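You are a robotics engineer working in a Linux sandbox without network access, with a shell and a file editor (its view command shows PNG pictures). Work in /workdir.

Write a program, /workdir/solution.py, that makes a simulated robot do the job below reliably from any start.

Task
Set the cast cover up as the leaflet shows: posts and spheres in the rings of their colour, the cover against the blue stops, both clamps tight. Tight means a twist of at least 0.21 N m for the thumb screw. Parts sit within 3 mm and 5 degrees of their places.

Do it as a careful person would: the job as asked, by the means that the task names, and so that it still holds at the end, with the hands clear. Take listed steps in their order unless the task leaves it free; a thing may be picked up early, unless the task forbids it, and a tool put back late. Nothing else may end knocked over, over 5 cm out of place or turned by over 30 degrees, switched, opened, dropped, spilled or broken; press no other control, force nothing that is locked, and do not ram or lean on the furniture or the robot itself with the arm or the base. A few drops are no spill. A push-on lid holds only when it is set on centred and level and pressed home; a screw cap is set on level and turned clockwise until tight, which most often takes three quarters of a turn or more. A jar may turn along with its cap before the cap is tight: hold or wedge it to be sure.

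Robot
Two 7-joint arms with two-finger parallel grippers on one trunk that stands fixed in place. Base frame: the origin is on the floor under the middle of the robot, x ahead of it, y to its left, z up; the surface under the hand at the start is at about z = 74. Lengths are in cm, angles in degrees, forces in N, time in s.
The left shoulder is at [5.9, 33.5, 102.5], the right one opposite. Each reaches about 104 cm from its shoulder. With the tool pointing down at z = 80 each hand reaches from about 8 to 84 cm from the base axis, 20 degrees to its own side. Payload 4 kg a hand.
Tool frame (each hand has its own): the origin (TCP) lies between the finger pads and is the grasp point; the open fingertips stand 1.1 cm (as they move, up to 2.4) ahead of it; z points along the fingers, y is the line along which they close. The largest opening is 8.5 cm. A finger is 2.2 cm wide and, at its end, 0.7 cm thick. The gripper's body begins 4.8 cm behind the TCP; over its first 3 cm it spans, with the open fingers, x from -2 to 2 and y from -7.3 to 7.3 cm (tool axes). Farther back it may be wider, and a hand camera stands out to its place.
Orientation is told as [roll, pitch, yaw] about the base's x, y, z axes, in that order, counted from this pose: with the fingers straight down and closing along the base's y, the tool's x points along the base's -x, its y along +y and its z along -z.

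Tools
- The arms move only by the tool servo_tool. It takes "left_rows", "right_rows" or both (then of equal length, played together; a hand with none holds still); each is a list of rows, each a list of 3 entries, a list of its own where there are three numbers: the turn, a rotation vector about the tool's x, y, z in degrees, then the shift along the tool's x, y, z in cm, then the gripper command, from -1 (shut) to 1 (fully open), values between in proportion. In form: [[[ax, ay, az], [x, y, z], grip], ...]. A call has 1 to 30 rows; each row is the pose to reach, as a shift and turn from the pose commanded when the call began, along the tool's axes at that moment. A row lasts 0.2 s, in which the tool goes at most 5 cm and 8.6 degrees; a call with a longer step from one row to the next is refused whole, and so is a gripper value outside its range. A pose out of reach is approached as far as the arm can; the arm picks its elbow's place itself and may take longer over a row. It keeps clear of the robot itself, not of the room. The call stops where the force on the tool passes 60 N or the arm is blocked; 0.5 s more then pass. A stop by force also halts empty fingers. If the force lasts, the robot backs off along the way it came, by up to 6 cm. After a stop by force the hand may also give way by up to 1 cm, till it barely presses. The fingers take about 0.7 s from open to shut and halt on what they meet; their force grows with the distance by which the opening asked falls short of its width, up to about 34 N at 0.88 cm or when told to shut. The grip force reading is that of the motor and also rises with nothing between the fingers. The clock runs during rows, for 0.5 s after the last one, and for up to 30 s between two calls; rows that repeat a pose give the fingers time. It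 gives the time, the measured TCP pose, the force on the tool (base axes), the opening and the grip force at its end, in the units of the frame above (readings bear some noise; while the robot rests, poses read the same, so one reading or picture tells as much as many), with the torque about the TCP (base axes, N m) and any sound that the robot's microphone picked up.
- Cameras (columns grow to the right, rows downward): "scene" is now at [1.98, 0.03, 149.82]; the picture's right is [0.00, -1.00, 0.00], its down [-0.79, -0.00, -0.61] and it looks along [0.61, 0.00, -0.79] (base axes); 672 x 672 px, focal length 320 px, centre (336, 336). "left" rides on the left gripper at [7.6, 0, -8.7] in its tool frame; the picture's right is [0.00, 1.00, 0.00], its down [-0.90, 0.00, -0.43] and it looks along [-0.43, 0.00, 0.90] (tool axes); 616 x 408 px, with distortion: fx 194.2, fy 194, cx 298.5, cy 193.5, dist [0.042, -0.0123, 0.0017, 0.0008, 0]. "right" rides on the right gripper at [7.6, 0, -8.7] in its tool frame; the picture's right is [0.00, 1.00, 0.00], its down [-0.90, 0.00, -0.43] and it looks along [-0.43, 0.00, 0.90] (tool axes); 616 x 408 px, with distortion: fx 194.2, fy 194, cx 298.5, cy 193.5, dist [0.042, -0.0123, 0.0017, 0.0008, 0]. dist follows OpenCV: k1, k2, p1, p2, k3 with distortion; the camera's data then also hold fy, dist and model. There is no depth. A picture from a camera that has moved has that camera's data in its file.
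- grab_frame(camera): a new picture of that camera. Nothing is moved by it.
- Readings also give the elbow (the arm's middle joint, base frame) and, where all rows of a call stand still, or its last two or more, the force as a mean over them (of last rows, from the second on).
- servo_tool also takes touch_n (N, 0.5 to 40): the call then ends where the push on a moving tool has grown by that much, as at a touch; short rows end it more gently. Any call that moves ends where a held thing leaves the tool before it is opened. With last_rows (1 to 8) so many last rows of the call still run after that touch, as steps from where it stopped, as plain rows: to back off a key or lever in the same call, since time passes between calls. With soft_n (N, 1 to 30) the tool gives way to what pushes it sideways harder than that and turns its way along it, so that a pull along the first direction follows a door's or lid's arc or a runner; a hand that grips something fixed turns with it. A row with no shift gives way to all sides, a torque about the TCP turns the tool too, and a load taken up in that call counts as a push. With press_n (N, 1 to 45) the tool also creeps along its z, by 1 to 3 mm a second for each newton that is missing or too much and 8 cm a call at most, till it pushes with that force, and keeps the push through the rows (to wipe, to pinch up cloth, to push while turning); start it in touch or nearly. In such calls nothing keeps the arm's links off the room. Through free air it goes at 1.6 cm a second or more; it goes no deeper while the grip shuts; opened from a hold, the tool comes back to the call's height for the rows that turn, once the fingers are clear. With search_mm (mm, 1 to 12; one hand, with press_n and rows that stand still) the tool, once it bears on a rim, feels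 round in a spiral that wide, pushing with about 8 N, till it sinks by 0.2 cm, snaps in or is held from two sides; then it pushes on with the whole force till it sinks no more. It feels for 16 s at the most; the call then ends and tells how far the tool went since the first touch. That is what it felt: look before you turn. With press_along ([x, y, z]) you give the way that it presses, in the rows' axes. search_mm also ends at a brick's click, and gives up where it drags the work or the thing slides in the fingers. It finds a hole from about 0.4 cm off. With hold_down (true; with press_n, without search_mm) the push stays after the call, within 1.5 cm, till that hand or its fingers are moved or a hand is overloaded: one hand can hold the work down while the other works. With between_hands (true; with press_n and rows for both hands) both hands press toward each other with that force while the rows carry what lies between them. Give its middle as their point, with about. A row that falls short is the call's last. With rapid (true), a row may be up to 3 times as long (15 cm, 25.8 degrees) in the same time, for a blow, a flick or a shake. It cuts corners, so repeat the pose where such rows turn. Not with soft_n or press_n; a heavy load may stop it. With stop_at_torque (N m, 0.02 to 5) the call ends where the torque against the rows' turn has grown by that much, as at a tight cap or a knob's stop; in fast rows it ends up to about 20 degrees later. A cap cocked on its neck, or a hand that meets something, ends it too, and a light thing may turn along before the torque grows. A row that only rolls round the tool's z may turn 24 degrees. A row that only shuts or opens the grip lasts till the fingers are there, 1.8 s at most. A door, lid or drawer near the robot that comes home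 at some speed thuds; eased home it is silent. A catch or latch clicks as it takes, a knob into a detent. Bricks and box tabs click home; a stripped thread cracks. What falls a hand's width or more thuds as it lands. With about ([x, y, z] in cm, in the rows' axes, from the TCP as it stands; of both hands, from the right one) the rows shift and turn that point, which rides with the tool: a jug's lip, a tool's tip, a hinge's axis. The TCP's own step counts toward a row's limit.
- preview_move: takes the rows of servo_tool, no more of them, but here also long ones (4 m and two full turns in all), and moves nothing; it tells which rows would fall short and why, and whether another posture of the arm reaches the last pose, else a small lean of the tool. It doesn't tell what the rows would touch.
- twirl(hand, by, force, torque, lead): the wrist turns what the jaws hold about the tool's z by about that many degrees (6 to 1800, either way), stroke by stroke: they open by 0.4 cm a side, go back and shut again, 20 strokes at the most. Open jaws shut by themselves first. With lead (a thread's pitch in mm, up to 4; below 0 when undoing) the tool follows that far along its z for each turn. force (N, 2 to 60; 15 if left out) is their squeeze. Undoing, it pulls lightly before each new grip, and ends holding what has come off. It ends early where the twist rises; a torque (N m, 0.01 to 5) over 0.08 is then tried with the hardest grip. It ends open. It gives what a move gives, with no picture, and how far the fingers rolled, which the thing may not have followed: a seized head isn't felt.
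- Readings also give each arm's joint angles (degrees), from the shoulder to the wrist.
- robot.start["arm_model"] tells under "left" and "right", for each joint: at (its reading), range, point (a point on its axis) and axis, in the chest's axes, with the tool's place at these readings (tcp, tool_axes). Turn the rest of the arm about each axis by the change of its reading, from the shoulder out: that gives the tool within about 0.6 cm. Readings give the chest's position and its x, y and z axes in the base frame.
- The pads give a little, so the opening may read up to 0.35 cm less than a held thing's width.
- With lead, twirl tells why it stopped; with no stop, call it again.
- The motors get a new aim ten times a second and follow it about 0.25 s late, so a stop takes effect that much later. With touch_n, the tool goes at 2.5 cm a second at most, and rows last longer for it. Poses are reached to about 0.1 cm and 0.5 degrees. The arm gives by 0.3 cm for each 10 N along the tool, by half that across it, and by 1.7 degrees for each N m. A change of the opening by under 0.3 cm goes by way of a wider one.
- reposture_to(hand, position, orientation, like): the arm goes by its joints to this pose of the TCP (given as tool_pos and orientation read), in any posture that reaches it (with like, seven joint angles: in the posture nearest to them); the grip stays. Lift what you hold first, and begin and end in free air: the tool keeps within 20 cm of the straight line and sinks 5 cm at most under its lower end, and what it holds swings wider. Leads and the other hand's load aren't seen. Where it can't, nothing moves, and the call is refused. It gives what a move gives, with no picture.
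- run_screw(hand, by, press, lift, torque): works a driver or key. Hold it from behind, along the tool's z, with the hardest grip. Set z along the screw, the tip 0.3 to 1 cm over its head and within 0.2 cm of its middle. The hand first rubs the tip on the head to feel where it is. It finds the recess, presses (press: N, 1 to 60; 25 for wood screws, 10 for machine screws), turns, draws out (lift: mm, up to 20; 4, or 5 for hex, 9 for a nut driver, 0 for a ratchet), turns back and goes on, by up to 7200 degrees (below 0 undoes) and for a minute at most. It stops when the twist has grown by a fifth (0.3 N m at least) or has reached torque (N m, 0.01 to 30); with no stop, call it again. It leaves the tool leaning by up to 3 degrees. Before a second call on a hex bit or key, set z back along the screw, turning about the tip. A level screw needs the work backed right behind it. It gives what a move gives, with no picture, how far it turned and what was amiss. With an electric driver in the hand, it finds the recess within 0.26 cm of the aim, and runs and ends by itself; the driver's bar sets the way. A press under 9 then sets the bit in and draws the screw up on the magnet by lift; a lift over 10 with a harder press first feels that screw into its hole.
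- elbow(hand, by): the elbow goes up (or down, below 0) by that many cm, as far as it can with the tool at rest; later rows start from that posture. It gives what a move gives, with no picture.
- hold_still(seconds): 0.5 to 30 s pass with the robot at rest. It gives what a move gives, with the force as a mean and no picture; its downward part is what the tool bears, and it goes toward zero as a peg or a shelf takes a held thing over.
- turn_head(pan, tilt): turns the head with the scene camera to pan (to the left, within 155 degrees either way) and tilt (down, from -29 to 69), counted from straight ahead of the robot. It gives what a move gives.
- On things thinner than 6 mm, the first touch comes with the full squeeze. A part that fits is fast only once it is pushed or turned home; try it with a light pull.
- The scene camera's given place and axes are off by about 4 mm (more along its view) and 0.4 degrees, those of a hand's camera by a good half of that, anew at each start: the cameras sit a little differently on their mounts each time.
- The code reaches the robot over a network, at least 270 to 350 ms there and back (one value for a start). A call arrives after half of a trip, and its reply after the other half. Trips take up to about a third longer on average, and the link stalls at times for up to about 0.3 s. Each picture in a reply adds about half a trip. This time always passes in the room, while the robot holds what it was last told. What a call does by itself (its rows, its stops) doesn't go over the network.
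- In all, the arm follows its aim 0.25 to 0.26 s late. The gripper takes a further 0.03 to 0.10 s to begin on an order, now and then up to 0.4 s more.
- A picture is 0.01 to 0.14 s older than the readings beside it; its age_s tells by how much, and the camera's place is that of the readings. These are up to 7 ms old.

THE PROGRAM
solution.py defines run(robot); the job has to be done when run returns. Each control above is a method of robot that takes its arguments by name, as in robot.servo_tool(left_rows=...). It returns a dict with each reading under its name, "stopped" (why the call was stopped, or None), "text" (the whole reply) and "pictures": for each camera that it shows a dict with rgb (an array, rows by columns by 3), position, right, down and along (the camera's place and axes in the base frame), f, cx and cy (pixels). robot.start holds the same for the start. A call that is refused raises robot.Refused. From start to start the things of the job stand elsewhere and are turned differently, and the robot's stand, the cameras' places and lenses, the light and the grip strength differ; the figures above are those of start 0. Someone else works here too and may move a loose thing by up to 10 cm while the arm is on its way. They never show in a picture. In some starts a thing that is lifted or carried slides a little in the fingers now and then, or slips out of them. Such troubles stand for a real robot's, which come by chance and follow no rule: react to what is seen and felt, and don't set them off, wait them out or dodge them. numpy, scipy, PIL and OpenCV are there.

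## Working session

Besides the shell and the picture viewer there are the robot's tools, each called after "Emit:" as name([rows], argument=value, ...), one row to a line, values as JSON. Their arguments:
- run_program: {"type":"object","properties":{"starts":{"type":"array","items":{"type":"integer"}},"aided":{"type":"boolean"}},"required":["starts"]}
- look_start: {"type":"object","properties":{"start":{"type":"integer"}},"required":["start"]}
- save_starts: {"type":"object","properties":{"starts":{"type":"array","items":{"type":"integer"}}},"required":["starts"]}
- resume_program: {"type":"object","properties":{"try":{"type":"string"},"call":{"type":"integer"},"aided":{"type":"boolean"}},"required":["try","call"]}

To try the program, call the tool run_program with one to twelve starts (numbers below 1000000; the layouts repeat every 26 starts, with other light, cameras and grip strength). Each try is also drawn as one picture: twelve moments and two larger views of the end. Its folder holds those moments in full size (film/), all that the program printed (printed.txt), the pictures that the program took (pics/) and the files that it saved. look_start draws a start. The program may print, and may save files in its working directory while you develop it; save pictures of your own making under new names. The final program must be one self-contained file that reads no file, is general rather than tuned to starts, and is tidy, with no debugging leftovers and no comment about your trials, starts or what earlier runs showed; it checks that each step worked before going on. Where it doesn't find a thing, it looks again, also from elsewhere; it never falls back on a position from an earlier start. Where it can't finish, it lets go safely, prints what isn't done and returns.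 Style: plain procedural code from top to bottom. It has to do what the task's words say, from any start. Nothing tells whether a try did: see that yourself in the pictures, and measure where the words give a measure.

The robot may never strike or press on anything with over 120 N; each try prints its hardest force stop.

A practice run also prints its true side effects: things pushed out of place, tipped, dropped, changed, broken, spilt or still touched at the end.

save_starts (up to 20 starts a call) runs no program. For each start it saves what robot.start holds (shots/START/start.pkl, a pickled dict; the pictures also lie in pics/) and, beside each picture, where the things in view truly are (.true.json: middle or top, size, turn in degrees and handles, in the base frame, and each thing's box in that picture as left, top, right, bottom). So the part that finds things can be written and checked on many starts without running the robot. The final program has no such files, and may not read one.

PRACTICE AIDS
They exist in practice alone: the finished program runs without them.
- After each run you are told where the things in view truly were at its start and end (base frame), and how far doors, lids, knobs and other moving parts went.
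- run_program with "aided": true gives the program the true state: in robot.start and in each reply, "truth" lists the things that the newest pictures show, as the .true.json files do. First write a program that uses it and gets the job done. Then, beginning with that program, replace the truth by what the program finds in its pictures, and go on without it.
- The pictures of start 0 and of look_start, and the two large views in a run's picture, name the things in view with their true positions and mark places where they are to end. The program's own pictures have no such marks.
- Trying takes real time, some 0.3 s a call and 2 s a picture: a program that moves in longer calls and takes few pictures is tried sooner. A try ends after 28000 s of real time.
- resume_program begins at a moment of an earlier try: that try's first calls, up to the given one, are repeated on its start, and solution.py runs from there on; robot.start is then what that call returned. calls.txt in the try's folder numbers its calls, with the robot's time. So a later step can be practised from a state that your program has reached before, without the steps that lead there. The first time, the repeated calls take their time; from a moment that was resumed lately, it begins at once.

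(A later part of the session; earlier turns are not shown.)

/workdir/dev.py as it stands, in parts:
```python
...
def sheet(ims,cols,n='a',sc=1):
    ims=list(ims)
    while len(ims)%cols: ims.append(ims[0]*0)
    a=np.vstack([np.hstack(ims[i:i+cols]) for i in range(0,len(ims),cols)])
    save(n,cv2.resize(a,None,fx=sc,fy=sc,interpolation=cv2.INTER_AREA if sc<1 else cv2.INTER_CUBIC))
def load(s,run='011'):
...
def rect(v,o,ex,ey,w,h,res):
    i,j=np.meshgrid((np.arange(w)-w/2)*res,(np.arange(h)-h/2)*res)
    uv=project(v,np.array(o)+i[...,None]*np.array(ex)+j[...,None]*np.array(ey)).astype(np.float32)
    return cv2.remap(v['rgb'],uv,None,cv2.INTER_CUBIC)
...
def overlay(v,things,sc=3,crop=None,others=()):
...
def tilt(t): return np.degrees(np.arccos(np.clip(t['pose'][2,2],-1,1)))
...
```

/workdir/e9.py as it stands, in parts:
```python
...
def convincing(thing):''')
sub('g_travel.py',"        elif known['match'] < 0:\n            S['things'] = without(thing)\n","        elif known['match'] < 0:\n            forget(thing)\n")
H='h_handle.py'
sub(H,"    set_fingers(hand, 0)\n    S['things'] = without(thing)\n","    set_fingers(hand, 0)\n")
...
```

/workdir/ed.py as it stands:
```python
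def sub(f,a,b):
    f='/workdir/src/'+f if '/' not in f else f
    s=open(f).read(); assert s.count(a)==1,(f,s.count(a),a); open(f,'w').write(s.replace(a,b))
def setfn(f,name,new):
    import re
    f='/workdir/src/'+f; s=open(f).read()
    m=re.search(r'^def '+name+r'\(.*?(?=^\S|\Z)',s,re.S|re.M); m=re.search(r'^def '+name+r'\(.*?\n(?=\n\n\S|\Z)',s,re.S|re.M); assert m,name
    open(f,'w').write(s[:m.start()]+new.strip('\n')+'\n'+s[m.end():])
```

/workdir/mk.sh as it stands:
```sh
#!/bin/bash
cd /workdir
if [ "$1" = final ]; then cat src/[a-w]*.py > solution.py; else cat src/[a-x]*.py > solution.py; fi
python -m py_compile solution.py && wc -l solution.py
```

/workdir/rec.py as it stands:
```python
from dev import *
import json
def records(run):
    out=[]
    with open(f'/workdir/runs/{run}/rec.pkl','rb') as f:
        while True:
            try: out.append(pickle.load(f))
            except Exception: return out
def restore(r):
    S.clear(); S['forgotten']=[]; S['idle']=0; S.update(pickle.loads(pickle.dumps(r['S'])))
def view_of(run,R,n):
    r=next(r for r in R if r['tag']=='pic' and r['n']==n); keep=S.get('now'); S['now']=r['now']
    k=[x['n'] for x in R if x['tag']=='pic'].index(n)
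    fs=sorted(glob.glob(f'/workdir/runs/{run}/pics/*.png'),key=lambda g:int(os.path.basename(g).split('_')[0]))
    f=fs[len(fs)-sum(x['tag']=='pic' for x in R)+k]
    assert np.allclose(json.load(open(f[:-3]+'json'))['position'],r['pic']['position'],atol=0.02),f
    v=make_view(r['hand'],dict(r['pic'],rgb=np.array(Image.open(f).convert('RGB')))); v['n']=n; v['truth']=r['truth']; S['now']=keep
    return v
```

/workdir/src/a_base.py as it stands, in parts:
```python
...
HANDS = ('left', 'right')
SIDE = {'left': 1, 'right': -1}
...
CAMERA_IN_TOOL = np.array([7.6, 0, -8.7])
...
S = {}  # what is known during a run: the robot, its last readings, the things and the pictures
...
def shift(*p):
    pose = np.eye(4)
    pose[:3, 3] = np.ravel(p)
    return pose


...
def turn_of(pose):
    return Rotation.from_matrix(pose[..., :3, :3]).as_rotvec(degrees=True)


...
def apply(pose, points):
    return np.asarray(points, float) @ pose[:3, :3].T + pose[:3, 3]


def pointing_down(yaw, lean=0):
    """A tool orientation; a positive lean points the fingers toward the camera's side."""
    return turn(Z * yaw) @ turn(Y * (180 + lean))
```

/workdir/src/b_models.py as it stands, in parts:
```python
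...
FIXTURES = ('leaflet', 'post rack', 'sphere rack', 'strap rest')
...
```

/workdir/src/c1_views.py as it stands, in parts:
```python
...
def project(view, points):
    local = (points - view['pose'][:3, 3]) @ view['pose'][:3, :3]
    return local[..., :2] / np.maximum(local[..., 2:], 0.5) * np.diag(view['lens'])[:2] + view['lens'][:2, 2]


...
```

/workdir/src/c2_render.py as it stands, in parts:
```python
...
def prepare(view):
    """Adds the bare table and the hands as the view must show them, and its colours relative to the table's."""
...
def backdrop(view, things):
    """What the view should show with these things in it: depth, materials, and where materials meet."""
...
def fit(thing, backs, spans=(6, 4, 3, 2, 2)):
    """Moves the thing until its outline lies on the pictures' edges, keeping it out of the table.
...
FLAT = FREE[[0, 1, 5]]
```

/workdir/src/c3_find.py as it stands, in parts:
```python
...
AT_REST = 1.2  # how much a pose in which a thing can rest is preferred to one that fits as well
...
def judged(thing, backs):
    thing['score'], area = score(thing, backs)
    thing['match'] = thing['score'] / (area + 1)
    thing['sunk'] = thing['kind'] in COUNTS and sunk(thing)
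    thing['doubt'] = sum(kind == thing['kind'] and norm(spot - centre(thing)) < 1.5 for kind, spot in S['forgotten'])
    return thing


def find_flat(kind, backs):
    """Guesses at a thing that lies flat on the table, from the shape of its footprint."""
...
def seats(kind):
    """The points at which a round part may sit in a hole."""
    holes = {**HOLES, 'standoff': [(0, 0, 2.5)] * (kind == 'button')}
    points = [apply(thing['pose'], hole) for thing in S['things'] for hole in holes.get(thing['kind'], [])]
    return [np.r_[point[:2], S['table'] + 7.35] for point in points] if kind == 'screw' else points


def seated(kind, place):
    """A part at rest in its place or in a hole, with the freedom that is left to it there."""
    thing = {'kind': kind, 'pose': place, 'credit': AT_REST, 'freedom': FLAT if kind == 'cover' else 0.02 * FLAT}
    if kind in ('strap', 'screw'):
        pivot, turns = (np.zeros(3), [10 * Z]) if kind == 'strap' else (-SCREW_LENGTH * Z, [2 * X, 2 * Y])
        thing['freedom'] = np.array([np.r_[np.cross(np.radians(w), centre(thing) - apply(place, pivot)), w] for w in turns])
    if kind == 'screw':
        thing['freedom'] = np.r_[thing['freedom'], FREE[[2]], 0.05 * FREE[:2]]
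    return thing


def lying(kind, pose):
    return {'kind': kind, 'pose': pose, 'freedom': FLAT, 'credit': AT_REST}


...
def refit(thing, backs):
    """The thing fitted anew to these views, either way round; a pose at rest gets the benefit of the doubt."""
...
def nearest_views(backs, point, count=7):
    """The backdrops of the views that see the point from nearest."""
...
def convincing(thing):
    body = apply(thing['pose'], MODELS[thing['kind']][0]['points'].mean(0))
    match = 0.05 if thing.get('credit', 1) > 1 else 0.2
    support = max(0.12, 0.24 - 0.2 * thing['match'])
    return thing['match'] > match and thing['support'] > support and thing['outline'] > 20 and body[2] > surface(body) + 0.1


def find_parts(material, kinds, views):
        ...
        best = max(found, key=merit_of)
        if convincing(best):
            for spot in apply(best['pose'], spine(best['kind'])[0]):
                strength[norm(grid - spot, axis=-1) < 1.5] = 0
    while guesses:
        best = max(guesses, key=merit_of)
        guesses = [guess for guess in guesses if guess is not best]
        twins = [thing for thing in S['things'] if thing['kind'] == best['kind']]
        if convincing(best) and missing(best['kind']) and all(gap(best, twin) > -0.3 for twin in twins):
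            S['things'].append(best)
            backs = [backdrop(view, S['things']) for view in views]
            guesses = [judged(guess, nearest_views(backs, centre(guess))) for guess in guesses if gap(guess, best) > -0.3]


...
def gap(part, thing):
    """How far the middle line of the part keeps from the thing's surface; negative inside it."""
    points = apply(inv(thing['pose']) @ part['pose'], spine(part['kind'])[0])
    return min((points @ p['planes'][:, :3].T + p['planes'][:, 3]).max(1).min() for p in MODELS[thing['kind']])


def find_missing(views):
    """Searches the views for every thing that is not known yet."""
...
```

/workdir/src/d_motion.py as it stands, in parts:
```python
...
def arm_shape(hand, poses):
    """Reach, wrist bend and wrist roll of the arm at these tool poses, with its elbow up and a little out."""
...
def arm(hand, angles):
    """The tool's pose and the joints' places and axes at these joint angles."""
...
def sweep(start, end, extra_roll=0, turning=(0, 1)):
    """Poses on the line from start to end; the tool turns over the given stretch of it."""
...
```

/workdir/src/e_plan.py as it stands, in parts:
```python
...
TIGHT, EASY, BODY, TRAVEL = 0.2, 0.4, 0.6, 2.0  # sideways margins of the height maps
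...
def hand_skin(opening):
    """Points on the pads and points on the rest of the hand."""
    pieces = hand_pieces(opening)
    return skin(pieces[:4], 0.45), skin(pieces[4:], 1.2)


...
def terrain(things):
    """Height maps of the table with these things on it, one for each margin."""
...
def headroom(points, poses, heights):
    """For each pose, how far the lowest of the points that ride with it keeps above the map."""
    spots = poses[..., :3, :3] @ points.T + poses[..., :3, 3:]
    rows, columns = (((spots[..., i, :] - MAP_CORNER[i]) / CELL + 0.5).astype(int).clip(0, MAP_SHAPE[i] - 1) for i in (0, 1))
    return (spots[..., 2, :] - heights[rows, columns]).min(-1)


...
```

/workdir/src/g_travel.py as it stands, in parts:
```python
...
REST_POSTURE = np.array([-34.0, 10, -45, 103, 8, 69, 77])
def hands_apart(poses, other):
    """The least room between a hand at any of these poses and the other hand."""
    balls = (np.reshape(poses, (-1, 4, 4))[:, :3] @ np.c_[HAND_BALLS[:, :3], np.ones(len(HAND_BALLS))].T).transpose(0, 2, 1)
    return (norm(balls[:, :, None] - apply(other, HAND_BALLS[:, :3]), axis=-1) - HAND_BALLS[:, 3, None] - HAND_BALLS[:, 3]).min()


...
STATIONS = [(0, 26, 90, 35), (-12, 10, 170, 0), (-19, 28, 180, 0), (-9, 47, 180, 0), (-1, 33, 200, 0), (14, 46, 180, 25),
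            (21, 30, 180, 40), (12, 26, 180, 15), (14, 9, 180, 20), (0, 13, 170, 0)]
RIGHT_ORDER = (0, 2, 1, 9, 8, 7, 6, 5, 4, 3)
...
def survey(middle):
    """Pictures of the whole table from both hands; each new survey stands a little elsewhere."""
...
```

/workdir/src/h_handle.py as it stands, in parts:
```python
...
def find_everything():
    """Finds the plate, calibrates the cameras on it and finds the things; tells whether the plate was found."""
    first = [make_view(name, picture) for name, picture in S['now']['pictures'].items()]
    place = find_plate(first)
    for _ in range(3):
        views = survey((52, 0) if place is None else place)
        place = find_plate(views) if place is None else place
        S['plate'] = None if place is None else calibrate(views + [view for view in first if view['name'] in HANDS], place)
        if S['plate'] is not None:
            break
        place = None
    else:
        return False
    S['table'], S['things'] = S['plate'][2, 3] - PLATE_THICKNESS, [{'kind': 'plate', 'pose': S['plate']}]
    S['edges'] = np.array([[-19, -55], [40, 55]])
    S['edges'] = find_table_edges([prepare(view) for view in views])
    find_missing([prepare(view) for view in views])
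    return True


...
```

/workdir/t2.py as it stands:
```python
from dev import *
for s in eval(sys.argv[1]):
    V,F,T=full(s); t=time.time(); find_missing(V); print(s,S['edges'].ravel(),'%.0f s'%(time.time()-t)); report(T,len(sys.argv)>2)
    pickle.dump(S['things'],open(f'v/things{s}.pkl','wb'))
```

```bash
cd /workdir && export OMP_NUM_THREADS=1 && grep -h 'found leaflet' runs/01[5-9]*/log.txt | cut -c12-60 | sort | uniq | head -30; cat > w7.py <<'E'
from rec import *
for run in ('019_start83','019_start140','019_start223','018_start8'):
    R=records(run); r=next(r for r in R if r['tag']=='plan'); restore(r); middle=S['plate'][:2,3]; print(run,middle)
    H=terrain(S['things'])[BODY]; pts=np.vstack(hand_skin(8.5))
    for offset in [(0, 0), (4, 4), (-3, 2), (2, -2)]:
        prev={h:arm(h,REST_POSTURE)[0] for h in HANDS}; out=[]
        for pair in zip(STATIONS, [STATIONS[i] for i in RIGHT_ORDER]):
            paths={}
            for hand,(x,y,yaw,lean) in zip(HANDS,pair):
                camera = shift(np.clip(middle[0] + x + offset[0], 36, 62+0.45*lean), middle[1] + SIDE[hand] * (y + offset[1]), 100)
                paths[hand]=sweep(prev[hand],camera @ pointing_down(SIDE[hand] * yaw, lean) @ shift(-CAMERA_IN_TOOL)); prev[hand]=paths[hand][-1]
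            out.append('%2.0f/%2.0f a%2.0f h%2.0f'%(*[arm_shape(h,prev[h])[0] for h in HANDS],min(hands_apart(a,b) for a,b in zip(paths['left'],paths['right'])),min(headroom(pts,paths[h],H).min() for h in HANDS)))
        print(' | '.join(out))
E
python w7.py
```

```text
  found leaflet [21.83 -5.91 -1.6 ] t0 m0.90 s0.3
  found leaflet [22.36 -9.08 -1.6 ] t0 m0.90 s0.3
  found leaflet [23.    6.78 -1.6 ] t0 m0.89 s0.4
  found leaflet [24.26  1.46 -1.6 ] t0 m0.89 s0.3
  found leaflet [24.36  4.05 -1.6 ] t0 m0.87 s0.3
  found leaflet [24.78 -0.8  -1.6 ] t0 m0.88 s0.3
  found leaflet [25.21 -1.83 -1.6 ] t0 m0.88 s0.3
  found leaflet [25.46 -1.13 -1.6 ] t0 m0.88 s0.4
  found leaflet [25.72 -5.93 -1.6 ] t0 m0.87 s0.4
  found leaflet [26.03 -4.04 -1.6 ] t0 m0.87 s0.3
  found leaflet [26.27 -1.86 -1.6 ] t0 m0.86 s0.3
  found leaflet [26.36  1.29 -1.6 ] t0 m0.85 s0.4
  found leaflet [26.41 -2.3  -1.6 ] t0 m0.85 s0.4
  found leaflet [26.66  1.45 -1.6 ] t0 m0.82 s0.3
  found leaflet [27.08 -1.52 -1.6 ] t0 m0.86 s0.4
  found leaflet [27.33  1.87 -1.6 ] t0 m0.84 s0.4
019_start83 [41.99 11.03]
44/38 a37 h11 | 32/34 a24 h 6 | 30/45 a24 h10 | 39/46 a24 h13 | 35/52 a26 h12 | 43/43 a26 h 9 | 39/41 a45 h10 | 39/37 a45 h10 | 41/37 a26 h 8 | 36/30 a26 h12
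49/42 a37 h 7 | 31/32 a32 h 6 | 31/42 a32 h10 | 42/46 a32 h10 | 39/53 a34 h13 | 49/45 a34 h10 | 43/43 a53 h10 | 43/41 a53 h11 | 43/39 a34 h 8 | 38/31 a34 h 9
43/35 a37 h 6 | 31/33 a28 h 6 | 31/43 a28 h10 | 40/43 a28 h10 | 33/49 a30 h12 | 42/40 a30 h 8 | 36/37 a49 h 9 | 36/34 a49 h10 | 38/34 a30 h 8 | 33/30 a30 h12
45/40 a37 h10 | 33/35 a20 h 6 | 30/46 a20 h10 | 37/48 a20 h14 | 36/55 a22 h 8 | 44/45 a22 h 8 | 40/43 a41 h10 | 41/38 a41 h10 | 43/39 a22 h 8 | 38/30 a22 h12
019_start140 [56.96 -9.01]
52/56 a37 h 7 | 49/31 a25 h 6 | 35/39 a24 h16 | 40/49 a25 h15 | 49/55 a26 h11 | 51/52 a26 h 9 | 54/53 a45 h10 | 55/55 a45 h10 | 62/47 a26 h 8 | 56/45 a26 h 9
57/61 a37 h 7 | 49/35 a33 h 7 | 36/41 a32 h12 | 44/52 a33 h11 | 51/54 a34 h10 | 53/52 a34 h10 | 55/55 a53 h10 | 54/59 a53 h10 | 60/52 a34 h 9 | 57/50 a34 h 9
50/54 a37 h 6 | 45/30 a29 h 6 | 32/36 a28 h16 | 38/45 a29 h14 | 46/51 a30 h11 | 48/50 a30 h11 | 51/50 a49 h10 | 52/53 a49 h 9 | 59/45 a30 h 9 | 52/44 a30 h12
54/57 a37 h 9 | 51/33 a21 h 6 | 37/41 a20 h16 | 41/51 a21 h10 | 51/55 a22 h10 | 53/52 a22 h10 | 57/54 a41 h11 | 56/56 a41 h10 | 64/49 a22 h 8 | 58/46 a22 h 9
019_start223 [57.01  6.01]
55/53 a37 h 8 | 41/34 a25 h 6 | 32/47 a24 h16 | 44/54 a25 h10 | 47/61 a26 h10 | 54/54 a26 h11 | 53/54 a45 h10 | 53/51 a45 h 8 | 56/48 a26 h 8 | 50/41 a26 h10
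60/57 a37 h 7 | 43/36 a33 h 7 | 35/48 a32 h11 | 49/56 a33 h10 | 51/59 a34 h11 | 58/54 a34 h11 | 55/55 a53 h10 | 53/54 a53 h11 | 55/51 a34 h 8 | 52/45 a34 h 9
53/50 a37 h 8 | 38/32 a29 h 6 | 30/44 a28 h16 | 43/51 a29 h14 | 45/58 a30 h10 | 52/51 a30 h11 | 50/51 a49 h10 | 50/49 a49 h10 | 53/45 a30 h 8 | 47/39 a30 h10
57/55 a37 h 8 | 43/36 a21 h 6 | 33/49 a20 h10 | 45/57 a21 h10 | 49/62 a22 h10 | 55/55 a22 h11 | 55/56 a41 h 9 | 53/53 a41 h 8 | 57/51 a22 h 8 | 52/42 a22 h10
018_start8 [62.    5.94]
60/58 a37 h 9 | 45/37 a25 h 6 | 36/50 a24 h16 | 48/58 a25 h10 | 52/61 a26 h 6 | 56/54 a26 h 7 | 55/56 a45 h 7 | 53/54 a45 h 8 | 56/53 a26 h 8 | 54/45 a26 h10
65/62 a37 h 6 | 47/40 a33 h 6 | 39/51 a32 h13 | 53/57 a33 h13 | 53/59 a33 h 6 | 58/53 a33 h 7 | 55/55 a53 h 7 | 53/54 a53 h 7 | 55/53 a33 h 8 | 53/49 a33 h12
58/55 a37 h 7 | 42/34 a29 h 6 | 33/47 a28 h16 | 47/55 a29 h11 | 49/60 a30 h 5 | 57/54 a30 h 7 | 55/55 a49 h 7 | 53/54 a49 h 7 | 55/50 a30 h 7 | 51/43 a30 h10
61/59 a37 h 9 | 47/40 a21 h 9 | 37/53 a20 h10 | 49/59 a21 h10 | 53/62 a22 h10 | 56/55 a22 h 8 | 55/56 a41 h 8 | 53/53 a41 h 7 | 57/54 a22 h 8 | 55/46 a22 h10
```

```bash
cd /workdir && export OMP_NUM_THREADS=1 && python - <<'E'
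from ed import *
sub('g_travel.py',"(21, 30, 180, 40), (12, 26, 180, 15)","(17, 32, 180, 40), (11, 24, 180, 15)")
sub('h_handle.py',"survey((52, 0) if place","survey((46, 0) if place")
E
(timeout 570 python t2.py "[0,1,2,3,5,6]" > v/o1.txt 2>&1 &); timeout 570 python t2.py "[8,11,16,18,22,24]"; sleep 5; cat v/o1.txt
```

```text
8 [-20.  -64.5  42.5  64.5] 83 s
  post        [ 6.63 42.25  3.19] t180 m0.67 s0.60 n66 [0.14 0.28 0.09] 0 BAD
11 [-20.  -65.   39.5  64.5] 94 s
  button      [-7.92  7.89  1.8 ] t7 m0.33 s0.30 n383 [ 0.03 -0.02  0.1 ] 0 BAD
16 [-20.  -65.   39.5  64.5] 82 s
  button      [-5.5  36.76  2.08] t3 m0.60 s0.55 n227 [ 0.03 -0.06 -0.02] 11 BAD
18 [-20.  -64.5  40.   64.5] 80 s
22 [-20.  -64.5  42.   64.5] 78 s
  post        [-11.68  40.48   3.14] t180 m0.74 s0.64 n51 [-0.03  0.44  0.04] 0 BAD
  button      [-3.81  0.02  1.76] t5 m0.37 s0.34 n372 [0.04 0.07 0.06] 0 BAD
24 [-20.  -65.   39.   64.5] 91 s
```

```bash
cd /workdir && sleep 30; cat v/o1.txt; ./mk.sh
```

```text
0 [-20.  -64.5  40.   64.5] 104 s
1 [-20.  -64.5  40.   64.5] 79 s
2 [-20.  -64.5  38.5  64.5] 64 s
3 [-20.  -65.   40.   64.5] 96 s
5 [-20.  -64.5  39.5  64.5] 96 s
  post        [-2.5  45.42  3.2 ] t180 m0.64 s0.50 n52 [-0.3   0.42  0.1 ] 0 BAD
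  post        [ 2.78 42.2   3.2 ] t180 m0.70 s0.55 n52 [-0.02  0.29  0.1 ] 0 BAD
6 [-20.  -64.5  39.   64.5] 96 s
  standoff    [ 8.79 46.36  1.91] t180 m0.67 s0.60 n38 [-0.18  0.67  0.01] 0 BAD
  sphere      [  5.28 -30.24   1.51] t73 m0.74 s0.28 n457 [ 0.21 -0.14 -0.39] 63 BAD
2023 solution.py
```

Emit:
run_program(starts=[83,140,223,42,69,97,127,155], aided=true)

```text
start 83: the simulator could not run this start; take another

start 140: the simulator could not run this start; take another

start 223: the simulator could not run this start; take another

start 42: the simulator could not run this start; take another

start 69: the simulator could not run this start; take another

start 97: the simulator could not run this start; take another

start 127: the simulator could not run this start; take another

start 155: the simulator could not run this start; take another
```

```bash
cd /workdir; df -h /workdir /tmp | cat; free -m; ps aux --sort=-rss | head -8 | cut -c1-160; ls runs | tail -12; du -sh runs; head -c 300 solution.py
```

```text
Filesystem      Size  Used Avail Use% Mounted on
/dev/vda        252G  4.3G   77G   6% /
/dev/vda        252G  4.3G   77G   6% /
               total        used        free      shared  buff/cache   available
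Mem:            3984         349        3673          13         172        3635
Swap:              0           0           0
USER       PID %CPU %MEM    VSZ   RSS TTY      STAT START   TIME COMMAND
root         1  0.3  0.3  66636 13896 ?        S<Ll Dec22   3:23 /process_api --firecracker-init --addr 0.0.0.0:2024 --max-ws-buffer-size 32768 --block-local-co
agent    16662  0.0  0.1   7112  4232 ?        R    07:38   0:00 ps aux --sort=-rss
agent    16664  0.0  0.0   7696  3404 ?        S    07:38   0:00 cut -c1-160
agent    16663  0.0  0.0   7696  3244 ?        S    07:38   0:00 head -8
agent    16655  0.0  0.0   6016  3224 ?        S    07:38   0:00 bash /dev/fd/3
agent      445  0.0  0.0   6016  3184 ?        Ss   Dec22   0:00 bash /dev/fd/3
019_start223
019_start29
019_start56
019_start83
020_start127
020_start140
020_start155
020_start223
020_start42
020_start69
020_start83
020_start97
2.8G	runs
"""Sets the cast cover up on the fixture plate, step by step as the leaflet shows.

Both hand cameras survey the table and are calibrated on the plate's rings. Every thing is a set
of convex pieces whose outline is fitted to the pictures. Grasps are searched against a height map
of those pieces, a h
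```

```bash
cd /workdir && for d in runs/020_*; do echo $d; ls -la --time-style=full-iso $d | tail -n +2 | awk '{print "   ",$5,$7,$9}'; ls $d/pics 2>/dev/null | wc -l; tail -2 $d/log.txt 2>/dev/null | cut -c1-200; done; ls -la --time-style=full-iso runs/019_start223 runs/019_start29 | awk '{print $5,$7,$9}'
```

```text
runs/020_start127
    4096 05:02:41.578642683 .
    4096 05:02:42.282642651 ..
    4096 05:03:40.146640053 .link
    2657 05:03:37.574640168 log.txt
    4096 05:03:40.144505176 pics
    0 05:02:41.067092276 printed.txt
    142734 05:03:52.454639500 rec.pkl
    104731 05:02:40.533669572 solution.py
46
 32   45.1     . servo l 6  [39.83 10.58 91.28] w8.52 F [0 0 0] Tz0.01 J [ 66  26  46 107 -23  56   0]  
 32   45.1     . servo r 6  [ 30.71 -50.66  91.24] w8.53 F [ 0 -1  0] Tz-0.03 J [-74  16 -46 122  15  48  19]  
runs/020_start140
    4096 05:02:42.774642629 .
    4096 05:02:42.282642651 ..
    4096 05:03:43.682639894 .link
    2633 05:03:41.254640003 log.txt
    4096 05:03:43.670618912 pics
    0 05:02:42.366096771 printed.txt
    142690 05:03:59.894639166 rec.pkl
    104731 05:02:41.826481918 solution.py
46
 32   52.7     . servo l 5  [49.75  5.35 91.42] w8.55 F [-1  0  0] Tz0.00 J [ 40  35  12  83  -8  63 -16]  
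 32   52.7     . servo r 5  [ 40.64 -55.72  91.26] w8.52 F [0 0 0] Tz0.01 J [-55  26 -30 104  15  54  19]  
runs/020_start155
    4096 05:02:43.298642606 .
    4096 05:02:42.282642651 ..
    4096 07:37:31.910225464 .link
    4301 07:37:31.334225490 log.txt
    4096 05:03:44.301303917 pics
    0 05:02:42.835727178 printed.txt
    159624 07:37:29.774225560 rec.pkl
    104731 05:02:42.289324194 solution.py
46
 34   52.8 FIND 9209s missing {}
 34   52.8 PLAN standoff [-0.05 15.51  0.4 ] t0 left to [-4.  4.  0.]  cost 0.2 lean 0 0 gap 0.90 1.6s
runs/020_start223
    4096 05:02:08.330644176 .
    4096 05:02:42.282642651 ..
    4096 07:36:47.190227473 .link
    4307 07:36:46.150227519 log.txt
    4096 05:03:13.223863504 pics
    0 05:02:07.530644212 printed.txt
    159224 07:36:44.094227612 rec.pkl
    104731 05:02:06.961612268 solution.py
46
 34   45.3 FIND 9206s missing {}
 34   45.3 PLAN strap [ 6.44 -2.35  0.01] t0 right to [  8.69 -44.02  -1.59]  cost 3.7 lean 10 10 gap 0.90 2.1s
runs/020_start42
    4096 05:02:06.174644273 .
    4096 05:02:42.282642651 ..
    4096 05:03:08.817051078 .link
    2642 05:03:05.498641609 log.txt
    4096 05:03:08.816255479 pics
    0 05:02:05.487347134 printed.txt
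    142722 05:03:12.006641316 rec.pkl
    104731 05:02:04.970928911 solution.py
46
 32   45.5     . servo l 6  [39.47 20.08 91.4 ] w8.52 F [-1 -1  1] Tz-0.01 J [ 51  19  39 115 -15  51   6]  
 32   45.5     . servo r 6  [ 30.51 -41.17  91.3 ] w8.53 F [0 0 0] Tz-0.01 J [-61   9 -47 129   9  46   8]  
runs/020_start69
    4096 05:02:41.418642690 .
    4096 05:02:42.282642651 ..
    4096 07:37:40.348375717 .link
    4311 07:37:40.142225095 log.txt
    4096 05:03:43.613527965 pics
    0 05:02:40.964006971 printed.txt
    159541 07:37:39.678225116 rec.pkl
    104731 05:02:40.440025740 solution.py
46
 34   52.7 FIND 9220s missing {}
 34   52.7 PLAN strap [ -4.2  -14.62   0.01] t0 right to [21.68  9.98 -1.59]  cost 3.2 lean -20 -20 gap 0.90 0.5s
runs/020_start83
    4096 05:02:07.086644232 .
    4096 05:02:42.282642651 ..
    4096 07:37:40.873757886 .link
    4293 07:37:40.626225073 log.txt
    4096 05:03:16.689387355 pics
    0 05:02:06.454741747 printed.txt
    159110 07:37:40.046225099 rec.pkl
    104731 05:02:05.932968206 solution.py
46
 34   54.1 FIND 9256s missing {}
 34   54.1 PLAN strap [2.05 0.62 0.01] t0 right to [  9.71 -44.03  -1.59]  cost 1.9 lean 0 0 gap 0.90 0.6s
runs/020_start97
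    4096 05:02:08.010644190 .
    4096 05:02:42.282642651 ..
    4096 07:37:34.441125557 .link
    4279 07:37:33.886225376 log.txt
    4096 05:03:13.313412590 pics
    0 05:02:07.134599873 printed.txt
    159703 07:37:33.086225412 rec.pkl
    104731 05:02:06.503064534 solution.py
46
 34   46.1 FIND 9252s missing {}
 34   46.1 PLAN strap [7.88 2.06 0.01] t0 right to [21.75 11.48 -1.59]  cost 4.1 lean -30 -30 gap 0.90 0.8s
  
  
4096 04:45:23.330689309 .
4096 05:02:42.282642651 ..
20800 00:00:00.000000000 calls.txt
4096 04:45:23.254689313 film
1128462 00:00:00.000000000 film.png
88053 04:44:23.682691988 log.txt
32768 04:44:12.279506575 pics
50 04:44:23.679228125 printed.txt
4621232 04:44:23.682691988 rec.pkl
104481 04:05:17.945702172 solution.py
  
  
  
4096 04:44:15.746692344 .
4096 05:02:42.282642651 ..
17518 00:00:00.000000000 calls.txt
4096 04:44:15.682692347 film
1088129 00:00:00.000000000 film.png
87469 04:43:13.742695129 log.txt
20480 04:42:57.366230824 pics
6 04:43:13.738695129 printed.txt
3564917 04:43:13.738695129 rec.pkl
104481 04:05:18.955669298 solution.py
```

```bash
cd /workdir && export OMP_NUM_THREADS=1; grep -n "'light'\|'slope'\|'rgb'\]" src/[a-w]*.py | cut -c1-170; for d in runs/020_*; do echo $d; grep found $d/log.txt | awk '{s=substr($NF,2); m=substr($(NF-1),2); if (s<0.34 || m<0.3) print}' | cut -c12-100; done; cat > w9.py <<'E'
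from rec import *
run='020_start83'; R=records(run); r=next(r for r in R if r['tag']=='find'); r2=next(r for r in R if r['tag']=='plan'); restore(r2)
V=[prepare(view_of(run,R,k)) for k in r['views']]
t=next(t for t in S['things'] if t['kind']=='sphere' and t['pose'][0,3]>75); print(S['edges'])
ims=[cv2.resize(overlay(v,[t],1,None,S['things']),(462,306)) for v in V if v['name']=='left']
sheet(ims[:9],3)
E
python w9.py
```

```text
src/c1_views.py:8:    rgb = np.asarray(picture['rgb'], np.float32)
src/c1_views.py:47:        image = sample(view['rgb'], project(view, grid), 120)
src/c1_views.py:73:            if unit(view['pose'][:3, 3] - centre)[2] < 0.5 or pixels.min() < 0 or (pixels >= view['rgb'].shape[1::-1]).any():
src/c1_views.py:75:            match = cv2.matchTemplate(ring_contrasts(sample(view['rgb'], pixels))[colour], template, cv2.TM_CCOEFF_NORMED)
src/c2_render.py:24:        high = np.minimum(np.ceil(pixels.max(0)) + 1, view['rgb'].shape[1::-1]).astype(int)
src/c2_render.py:45:    rays = window_rays(view, tuple(slice(0, n) for n in view['rgb'].shape[:2]))
src/c2_render.py:56:    red, green, blue = view['rgb'].transpose(2, 0, 1)
src/c2_render.py:59:        S['tan'][view['name']] = np.median(view['rgb'][tan], axis=0)
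src/c2_render.py:60:    view['light'] = view['rgb'] / S['tan'][view['name']] * TABLE_TINT
src/c2_render.py:61:    red, green, blue = cv2.GaussianBlur(view['light'], None, 0.6).transpose(2, 0, 1) + np.float32(0.05)
src/c2_render.py:65:    view['bare'], view['layers'], view['slope'] = (depth, materials), {}, np.float32(rays[..., 2])
src/c2_render.py:147:    keep = (depth > 4) & ((pixels > 3) & (pixels < np.array(view['rgb'].shape[1::-1]) - 4)).all(1)
src/c2_render.py:164:    lines = (pixels[:, None] + normals[:, None] * steps[:, None]).clip(0, np.array(view['rgb'].shape[1::-1]) - 1)
src/c2_render.py:165:    light, colours = np.sqrt(sample(view['light'], lines)), sample(view['colour'], lines)
src/c3_find.py:27:            back['height'] = np.float32(view['pose'][2, 3] + back['depth'] * view['slope'] + 99 * (back['materials'] == MATERIAL['robot']))
runs/020_start127
runs/020_start140
runs/020_start155
  found leaflet [24.76  1.49 -1.6 ] t0 m0.89 s0.33
runs/020_start223
  found leaflet [25.52 -1.11 -1.6 ] t0 m0.88 s0.26
  found sphere [ 34.52 -23.58  -0.8 ] t84 m0.28 s0.33
runs/020_start42
runs/020_start69
  found leaflet [25.74 -2.78 -1.6 ] t0 m0.88 s0.30
  found sphere [38.27 18.79  0.65] t105 m0.27 s0.19
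  found sphere [ -6.6  -33.71   0.4 ] t0 m0.49 s0.31
runs/020_start83
  found sphere [37.8  20.09 -0.81] t84 m0.36 s0.25
  found button [16.11 12.85 -0.81] t90 m0.84 s0.32
  found button [ 4.79 17.36 -0.81] t90 m0.83 s0.25
runs/020_start97
  found sphere [37.66 11.82 -0.81] t84 m0.17 s0.26
[[-20.  -65. ]
 [ 49.5  64.5]]
```

View /workdir/v/a.png

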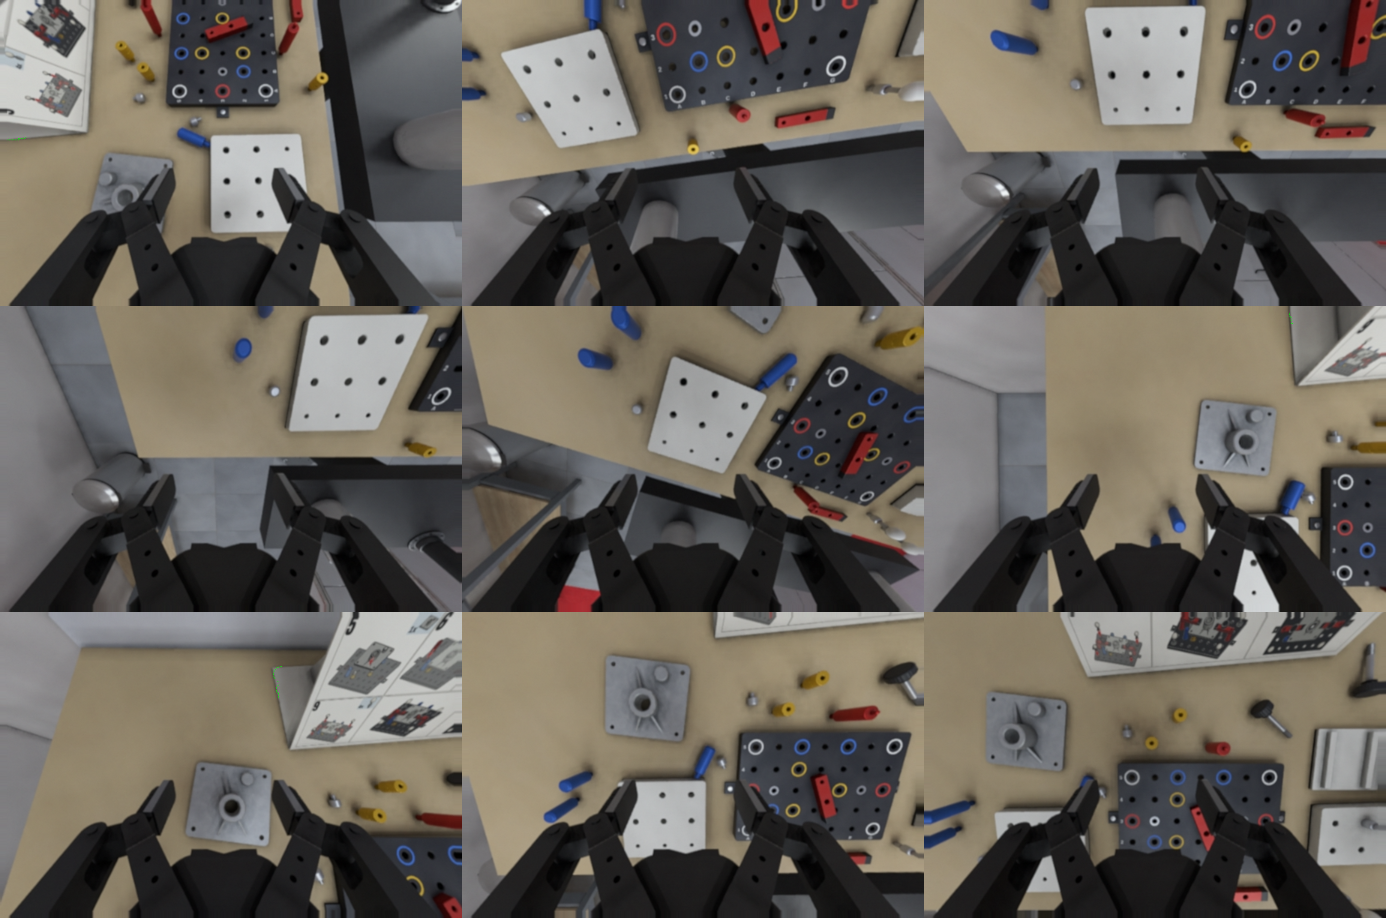

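```bash
cd /workdir && export OMP_NUM_THREADS=1; cat > w9.py <<'E'
from rec import *
ims=[]
for run in ('020_start83','020_start223','020_start69'):
    R=records(run); r=next(r for r in R if r['tag']=='find'); r2=next(r for r in R if r['tag']=='plan'); restore(r2)
    L=next(t for t in S['things'] if t['kind']=='leaflet'); print(L['pose'][:3,3]-S['plate'][:3,3],turn_of(L['pose']))
    for h,k in (('left',6),('right',6)):
        V=[view_of(run,R,k) for k in r['views']]; v=[v for v in V if v['name']==h][k]
        a=rect(v,apply(L['pose'],[8,SIDE[h]*21,0]),-L['pose'][:3,1],-L['pose'][:3,0],300,520,0.05).clip(0,255).astype(np.uint8).copy()
        for x in range(-4,21,4): cv2.line(a,(0,int(260-(x-8)*20)),(12,int(260-(x-8)*20)),(255,0,0)); cv2.putText(a,str(x),(14,int(264-(x-8)*20)),0,0.4,(255,0,0))
        cv2.line(a,(150,0),(150,520),(0,255,0)); ims.append(a[:,30:270] if 0 else a)
sheet(ims,6,sc=0.8)
E
python w9.py
```

```text
[27.15 -1.55 -1.6 ] [0.   0.   5.06]
[25.52 -1.11 -1.6 ] [  0.     0.   -10.02]
[25.74 -2.78 -1.6 ] [0.   0.   0.52]
```

View /workdir/v/a.png

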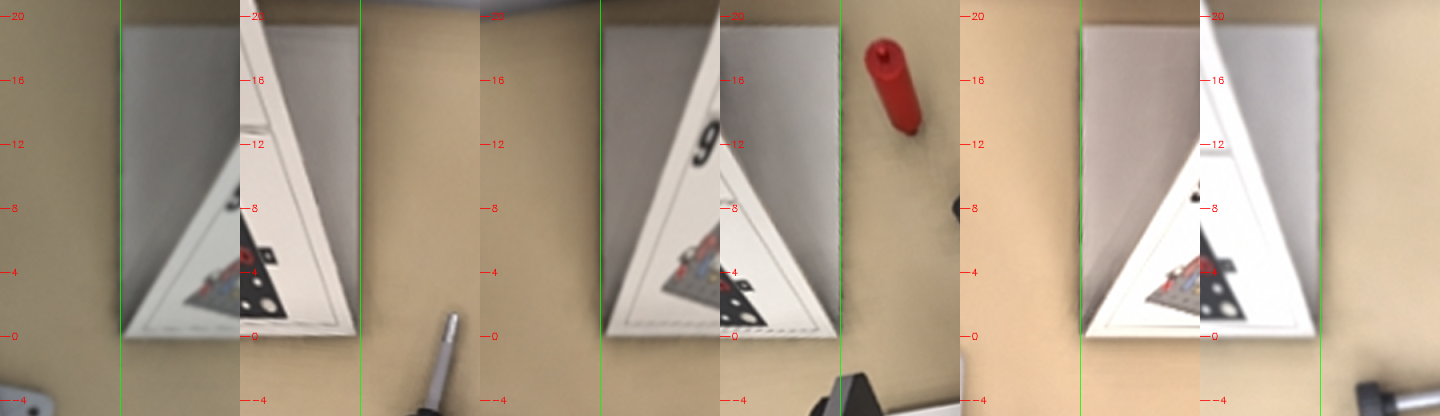

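```bash
cd /workdir && export OMP_NUM_THREADS=1; grep 'found button' runs/020_start155/log.txt; cat > w10.py <<'E'
from rec import *
ims=[]
for s,rel in ((127,(-19.09,2.17,0.85)),(155,(-1.21,28.32,2.0))):
    run='020_start%d'%s; R=records(run); r=next(r for r in R if r['tag']=='find'); restore(r)
    V=[prepare(view_of(run,R,k)) for k in r['views']]
    for kind in (*FIXTURES,'cover'):
        S['things'] += sorted([g for g in find_flat(kind,[backdrop(v,S['things']) for v in V]) if convincing(g)],key=merit_of)[-1:]
    pickle.dump(S['things'],open(f'v/fix{s}.pkl','wb'))
    c=np.r_[S['plate'][:2,3],74]+rel; print(s,S['plate'][:3,3])
    backs=[backdrop(v,S['things']) for v in V]; near=nearest_views(backs,c)
    k=judged(fit(lying('button',shift(c)),near),near); print([(q,round(float(k[q]),2)) for q in('score','match','support','outline')],k['pose'][:3,3]-c)
    if s==155:
        for seat in seats('button'):
            if norm(seat-c)<1: k=judged(seated('button',shift(seat)),near); print(seat-c,k['score'],k['match'])
    for b in near:
        v=b['view']; m=project(v,c+0.5*Z); h=24
        ims.append(cv2.resize(overlay(v,[],4,(m[0]-h,m[1]-h,m[0]+h,m[1]+h)),(190,190)))
    while len(ims)%7: ims.append(ims[0]*0)
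sheet(ims,7)
E
python w10.py
```

```text
 34   52.8   found button [ 1.4  37.62 -0.75] t0 m0.70 s0.40
 34   52.8   found button [10.34 39.38 -0.75] t0 m0.65 s0.36
 34   52.8   found button [ 40.4  -19.88  -0.8 ] t90 m0.49 s0.34
127 [46.99 -3.97 75.57]
[('score', 4.38), ('match', 0.19), ('support', 0.16), ('outline', 332.0)] [-0.08 -0.01  0.  ]
155 [52.01  5.98 75.63]
[('score', 3.73), ('match', 0.22), ('support', 0.34), ('outline', 321.0)] [0.1  0.03 0.  ]
[0.26 0.17 0.03] 2.238001567717802 0.13557944480749573
```

View /workdir/v/a.png

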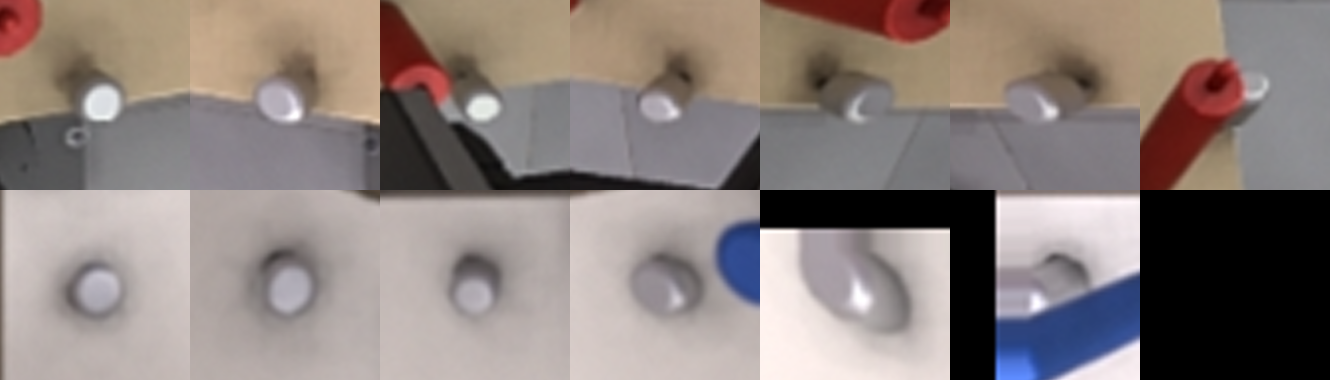

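```bash
cd /workdir && export OMP_NUM_THREADS=1; python - <<'E'
from ed import *
sub('c3_find.py',"""    thing = {'kind': kind, 'pose': place, 'credit': AT_REST, 'freedom': FLAT if kind == 'cover' else 0.02 * FLAT}
""","""    in_wide_hole = kind == 'button' and place[2, 3] < S['table'] + 3.6
    thing = {'kind': kind, 'pose': place, 'credit': AT_REST, 'freedom': FLAT * (1 if kind == 'cover' else 0.08 if in_wide_hole else 0.02)}
""")
E
cat > w11.py <<'E'
from rec import *
for s in eval(sys.argv[1]):
    run='020_start%d'%s; R=records(run); r=next(r for r in R if r['tag']=='find'); restore(r)
    V=[prepare(view_of(run,R,k)) for k in r['views']]
    find_missing(V); pickle.dump(S['things'],open(f'v/all{s}.pkl','wb'))
    print(s,{(tuple((np.array(x['centre'])-[*S['plate'][:2,3],74]).round(1).tolist()),x['tilt']) for v in V for x in v['truth'] or [] if x['name']=='rest button'})
    for t in S['things'][1:]:
        if t['kind']=='button': print('     ',t['kind'],t['pose'][:3,3]-S['plate'][:3,3],'t%.0f m%.2f s%.2f n%d'%(tilt(t),t['match'],t['support'],t['outline']),flush=True)
E
(python w11.py "[155]" > v/o1.txt 2>&1 &); python w11.py "[127]"; sleep 15; cat v/o1.txt
```

```text
127 {((12.6, 38.2, 1.0), 0), ((-19.1, 2.2, 1.0), 0), ((-14.0, -9.7, 1.0), 0)}
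      button [-14.    -9.72  -0.75] t0 m0.63 s0.38 n372
      button [12.63 38.3  -0.75] t0 m0.74 s0.36 n296
      button [12.64 38.3  -0.75] t0 m0.19 s0.36 n295
155 {((-1.2, 28.3, 2.1), 0), ((10.3, 39.4, 1.0), 0), ((1.4, 37.6, 1.0), 0)}
      button [ 1.4  37.62 -0.75] t0 m0.70 s0.40 n218
      button [10.34 39.38 -0.75] t0 m0.65 s0.35 n241
```

```bash
cd /workdir && export OMP_NUM_THREADS=1; python - <<'E'
from ed import *
sub('c3_find.py',"all(gap(best, twin) > -0.3 for twin in twins)","all(gap(best, twin) > 0 for twin in twins)")
E
cat > w12.py <<'E'
from rec import *
s=155
run='020_start%d'%s; R=records(run); r=next(r for r in R if r['tag']=='find'); restore(r)
V=[prepare(view_of(run,R,k)) for k in r['views']]; S['things']=pickle.load(open(f'v/all{s}.pkl','rb'))
backs=[backdrop(v,S['things']) for v in V]; kind='button'
D=lambda t:'%s t%.0f sc%.2f m%.2f s%.2f cr%.1f'%(t['pose'][:3,3]-S['plate'][:3,3],tilt(t),t['score'],t['match'],t.get('support',0),t.get('credit',1))
guesses = [judged(seated(kind, shift(seat)), nearest_views(backs, seat)) for seat in seats(kind)]
for g in sorted(guesses,key=lambda g:-g['match'])[:8]:
    near=nearest_views(backs,g['pose'][:3,3]); a=judged(fit(g,near),near); b=refit(g,near); print(D(g),'|',D(a),convincing(a),'|',D(b),convincing(b))
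E
python w12.py
```

```text
[ 8.01 12.    0.  ] t0 sc5.62 m0.25 s0.00 cr1.2 | [ 7.88 12.07  0.  ] t0 sc5.55 m0.25 s0.14 cr1.2 False | [ 7.88 12.07  0.  ] t0 sc5.55 m0.25 s0.14 cr1.2 False
[-7.99 12.    0.  ] t0 sc5.41 m0.23 s0.00 cr1.2 | [-7.64 12.01  0.  ] t0 sc5.00 m0.22 s0.15 cr1.2 False | [-7.64 12.01  0.  ] t0 sc5.00 m0.22 s0.15 cr1.2 False
[ -8.01 -12.     0.  ] t0 sc4.31 m0.19 s0.00 cr1.2 | [ -7.76 -11.97   0.  ] t0 sc3.52 m0.16 s0.15 cr1.2 False | [ -7.92 -12.07   0.7 ] t164 sc4.04 m0.19 s0.16 cr1.0 False
[  7.99 -12.     0.  ] t0 sc3.80 m0.16 s0.00 cr1.2 | [  7.91 -12.15   0.  ] t0 sc3.26 m0.13 s0.13 cr1.2 False | [  7.97 -11.89   0.61] t166 sc4.51 m0.20 s0.18 cr1.0 False
[-0.95 28.49  0.4 ] t0 sc2.24 m0.14 s0.00 cr1.2 | [-1.07 28.36  0.4 ] t0 sc3.55 m0.21 s0.33 cr1.2 True | [-1.07 28.36  0.4 ] t0 sc3.55 m0.21 s0.33 cr1.2 True
[-0.92 23.29  0.4 ] t0 sc0.00 m0.00 s0.00 cr1.2 | [-0.91 23.29  0.4 ] t0 sc0.00 m0.00 s0.00 cr1.2 False | [-0.3  23.66  0.99] t179 sc1.20 m0.20 s0.12 cr1.0 False
[-0. -8.  0.] t0 sc-2.64 m-0.12 s0.00 cr1.2 | [ 0.01 -8.09  0.  ] t0 sc-2.44 m-0.11 s0.28 cr1.2 False | [-0.02 -7.96 -0.17] t11 sc-1.64 m-0.08 s0.31 cr1.0 False
[0. 8. 0.] t0 sc-2.73 m-0.12 s0.00 cr1.2 | [0.03 8.08 0.  ] t0 sc-2.64 m-0.11 s0.27 cr1.2 False | [0.07 8.12 0.75] t169 sc-1.24 m-0.06 s0.31 cr1.0 False
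```

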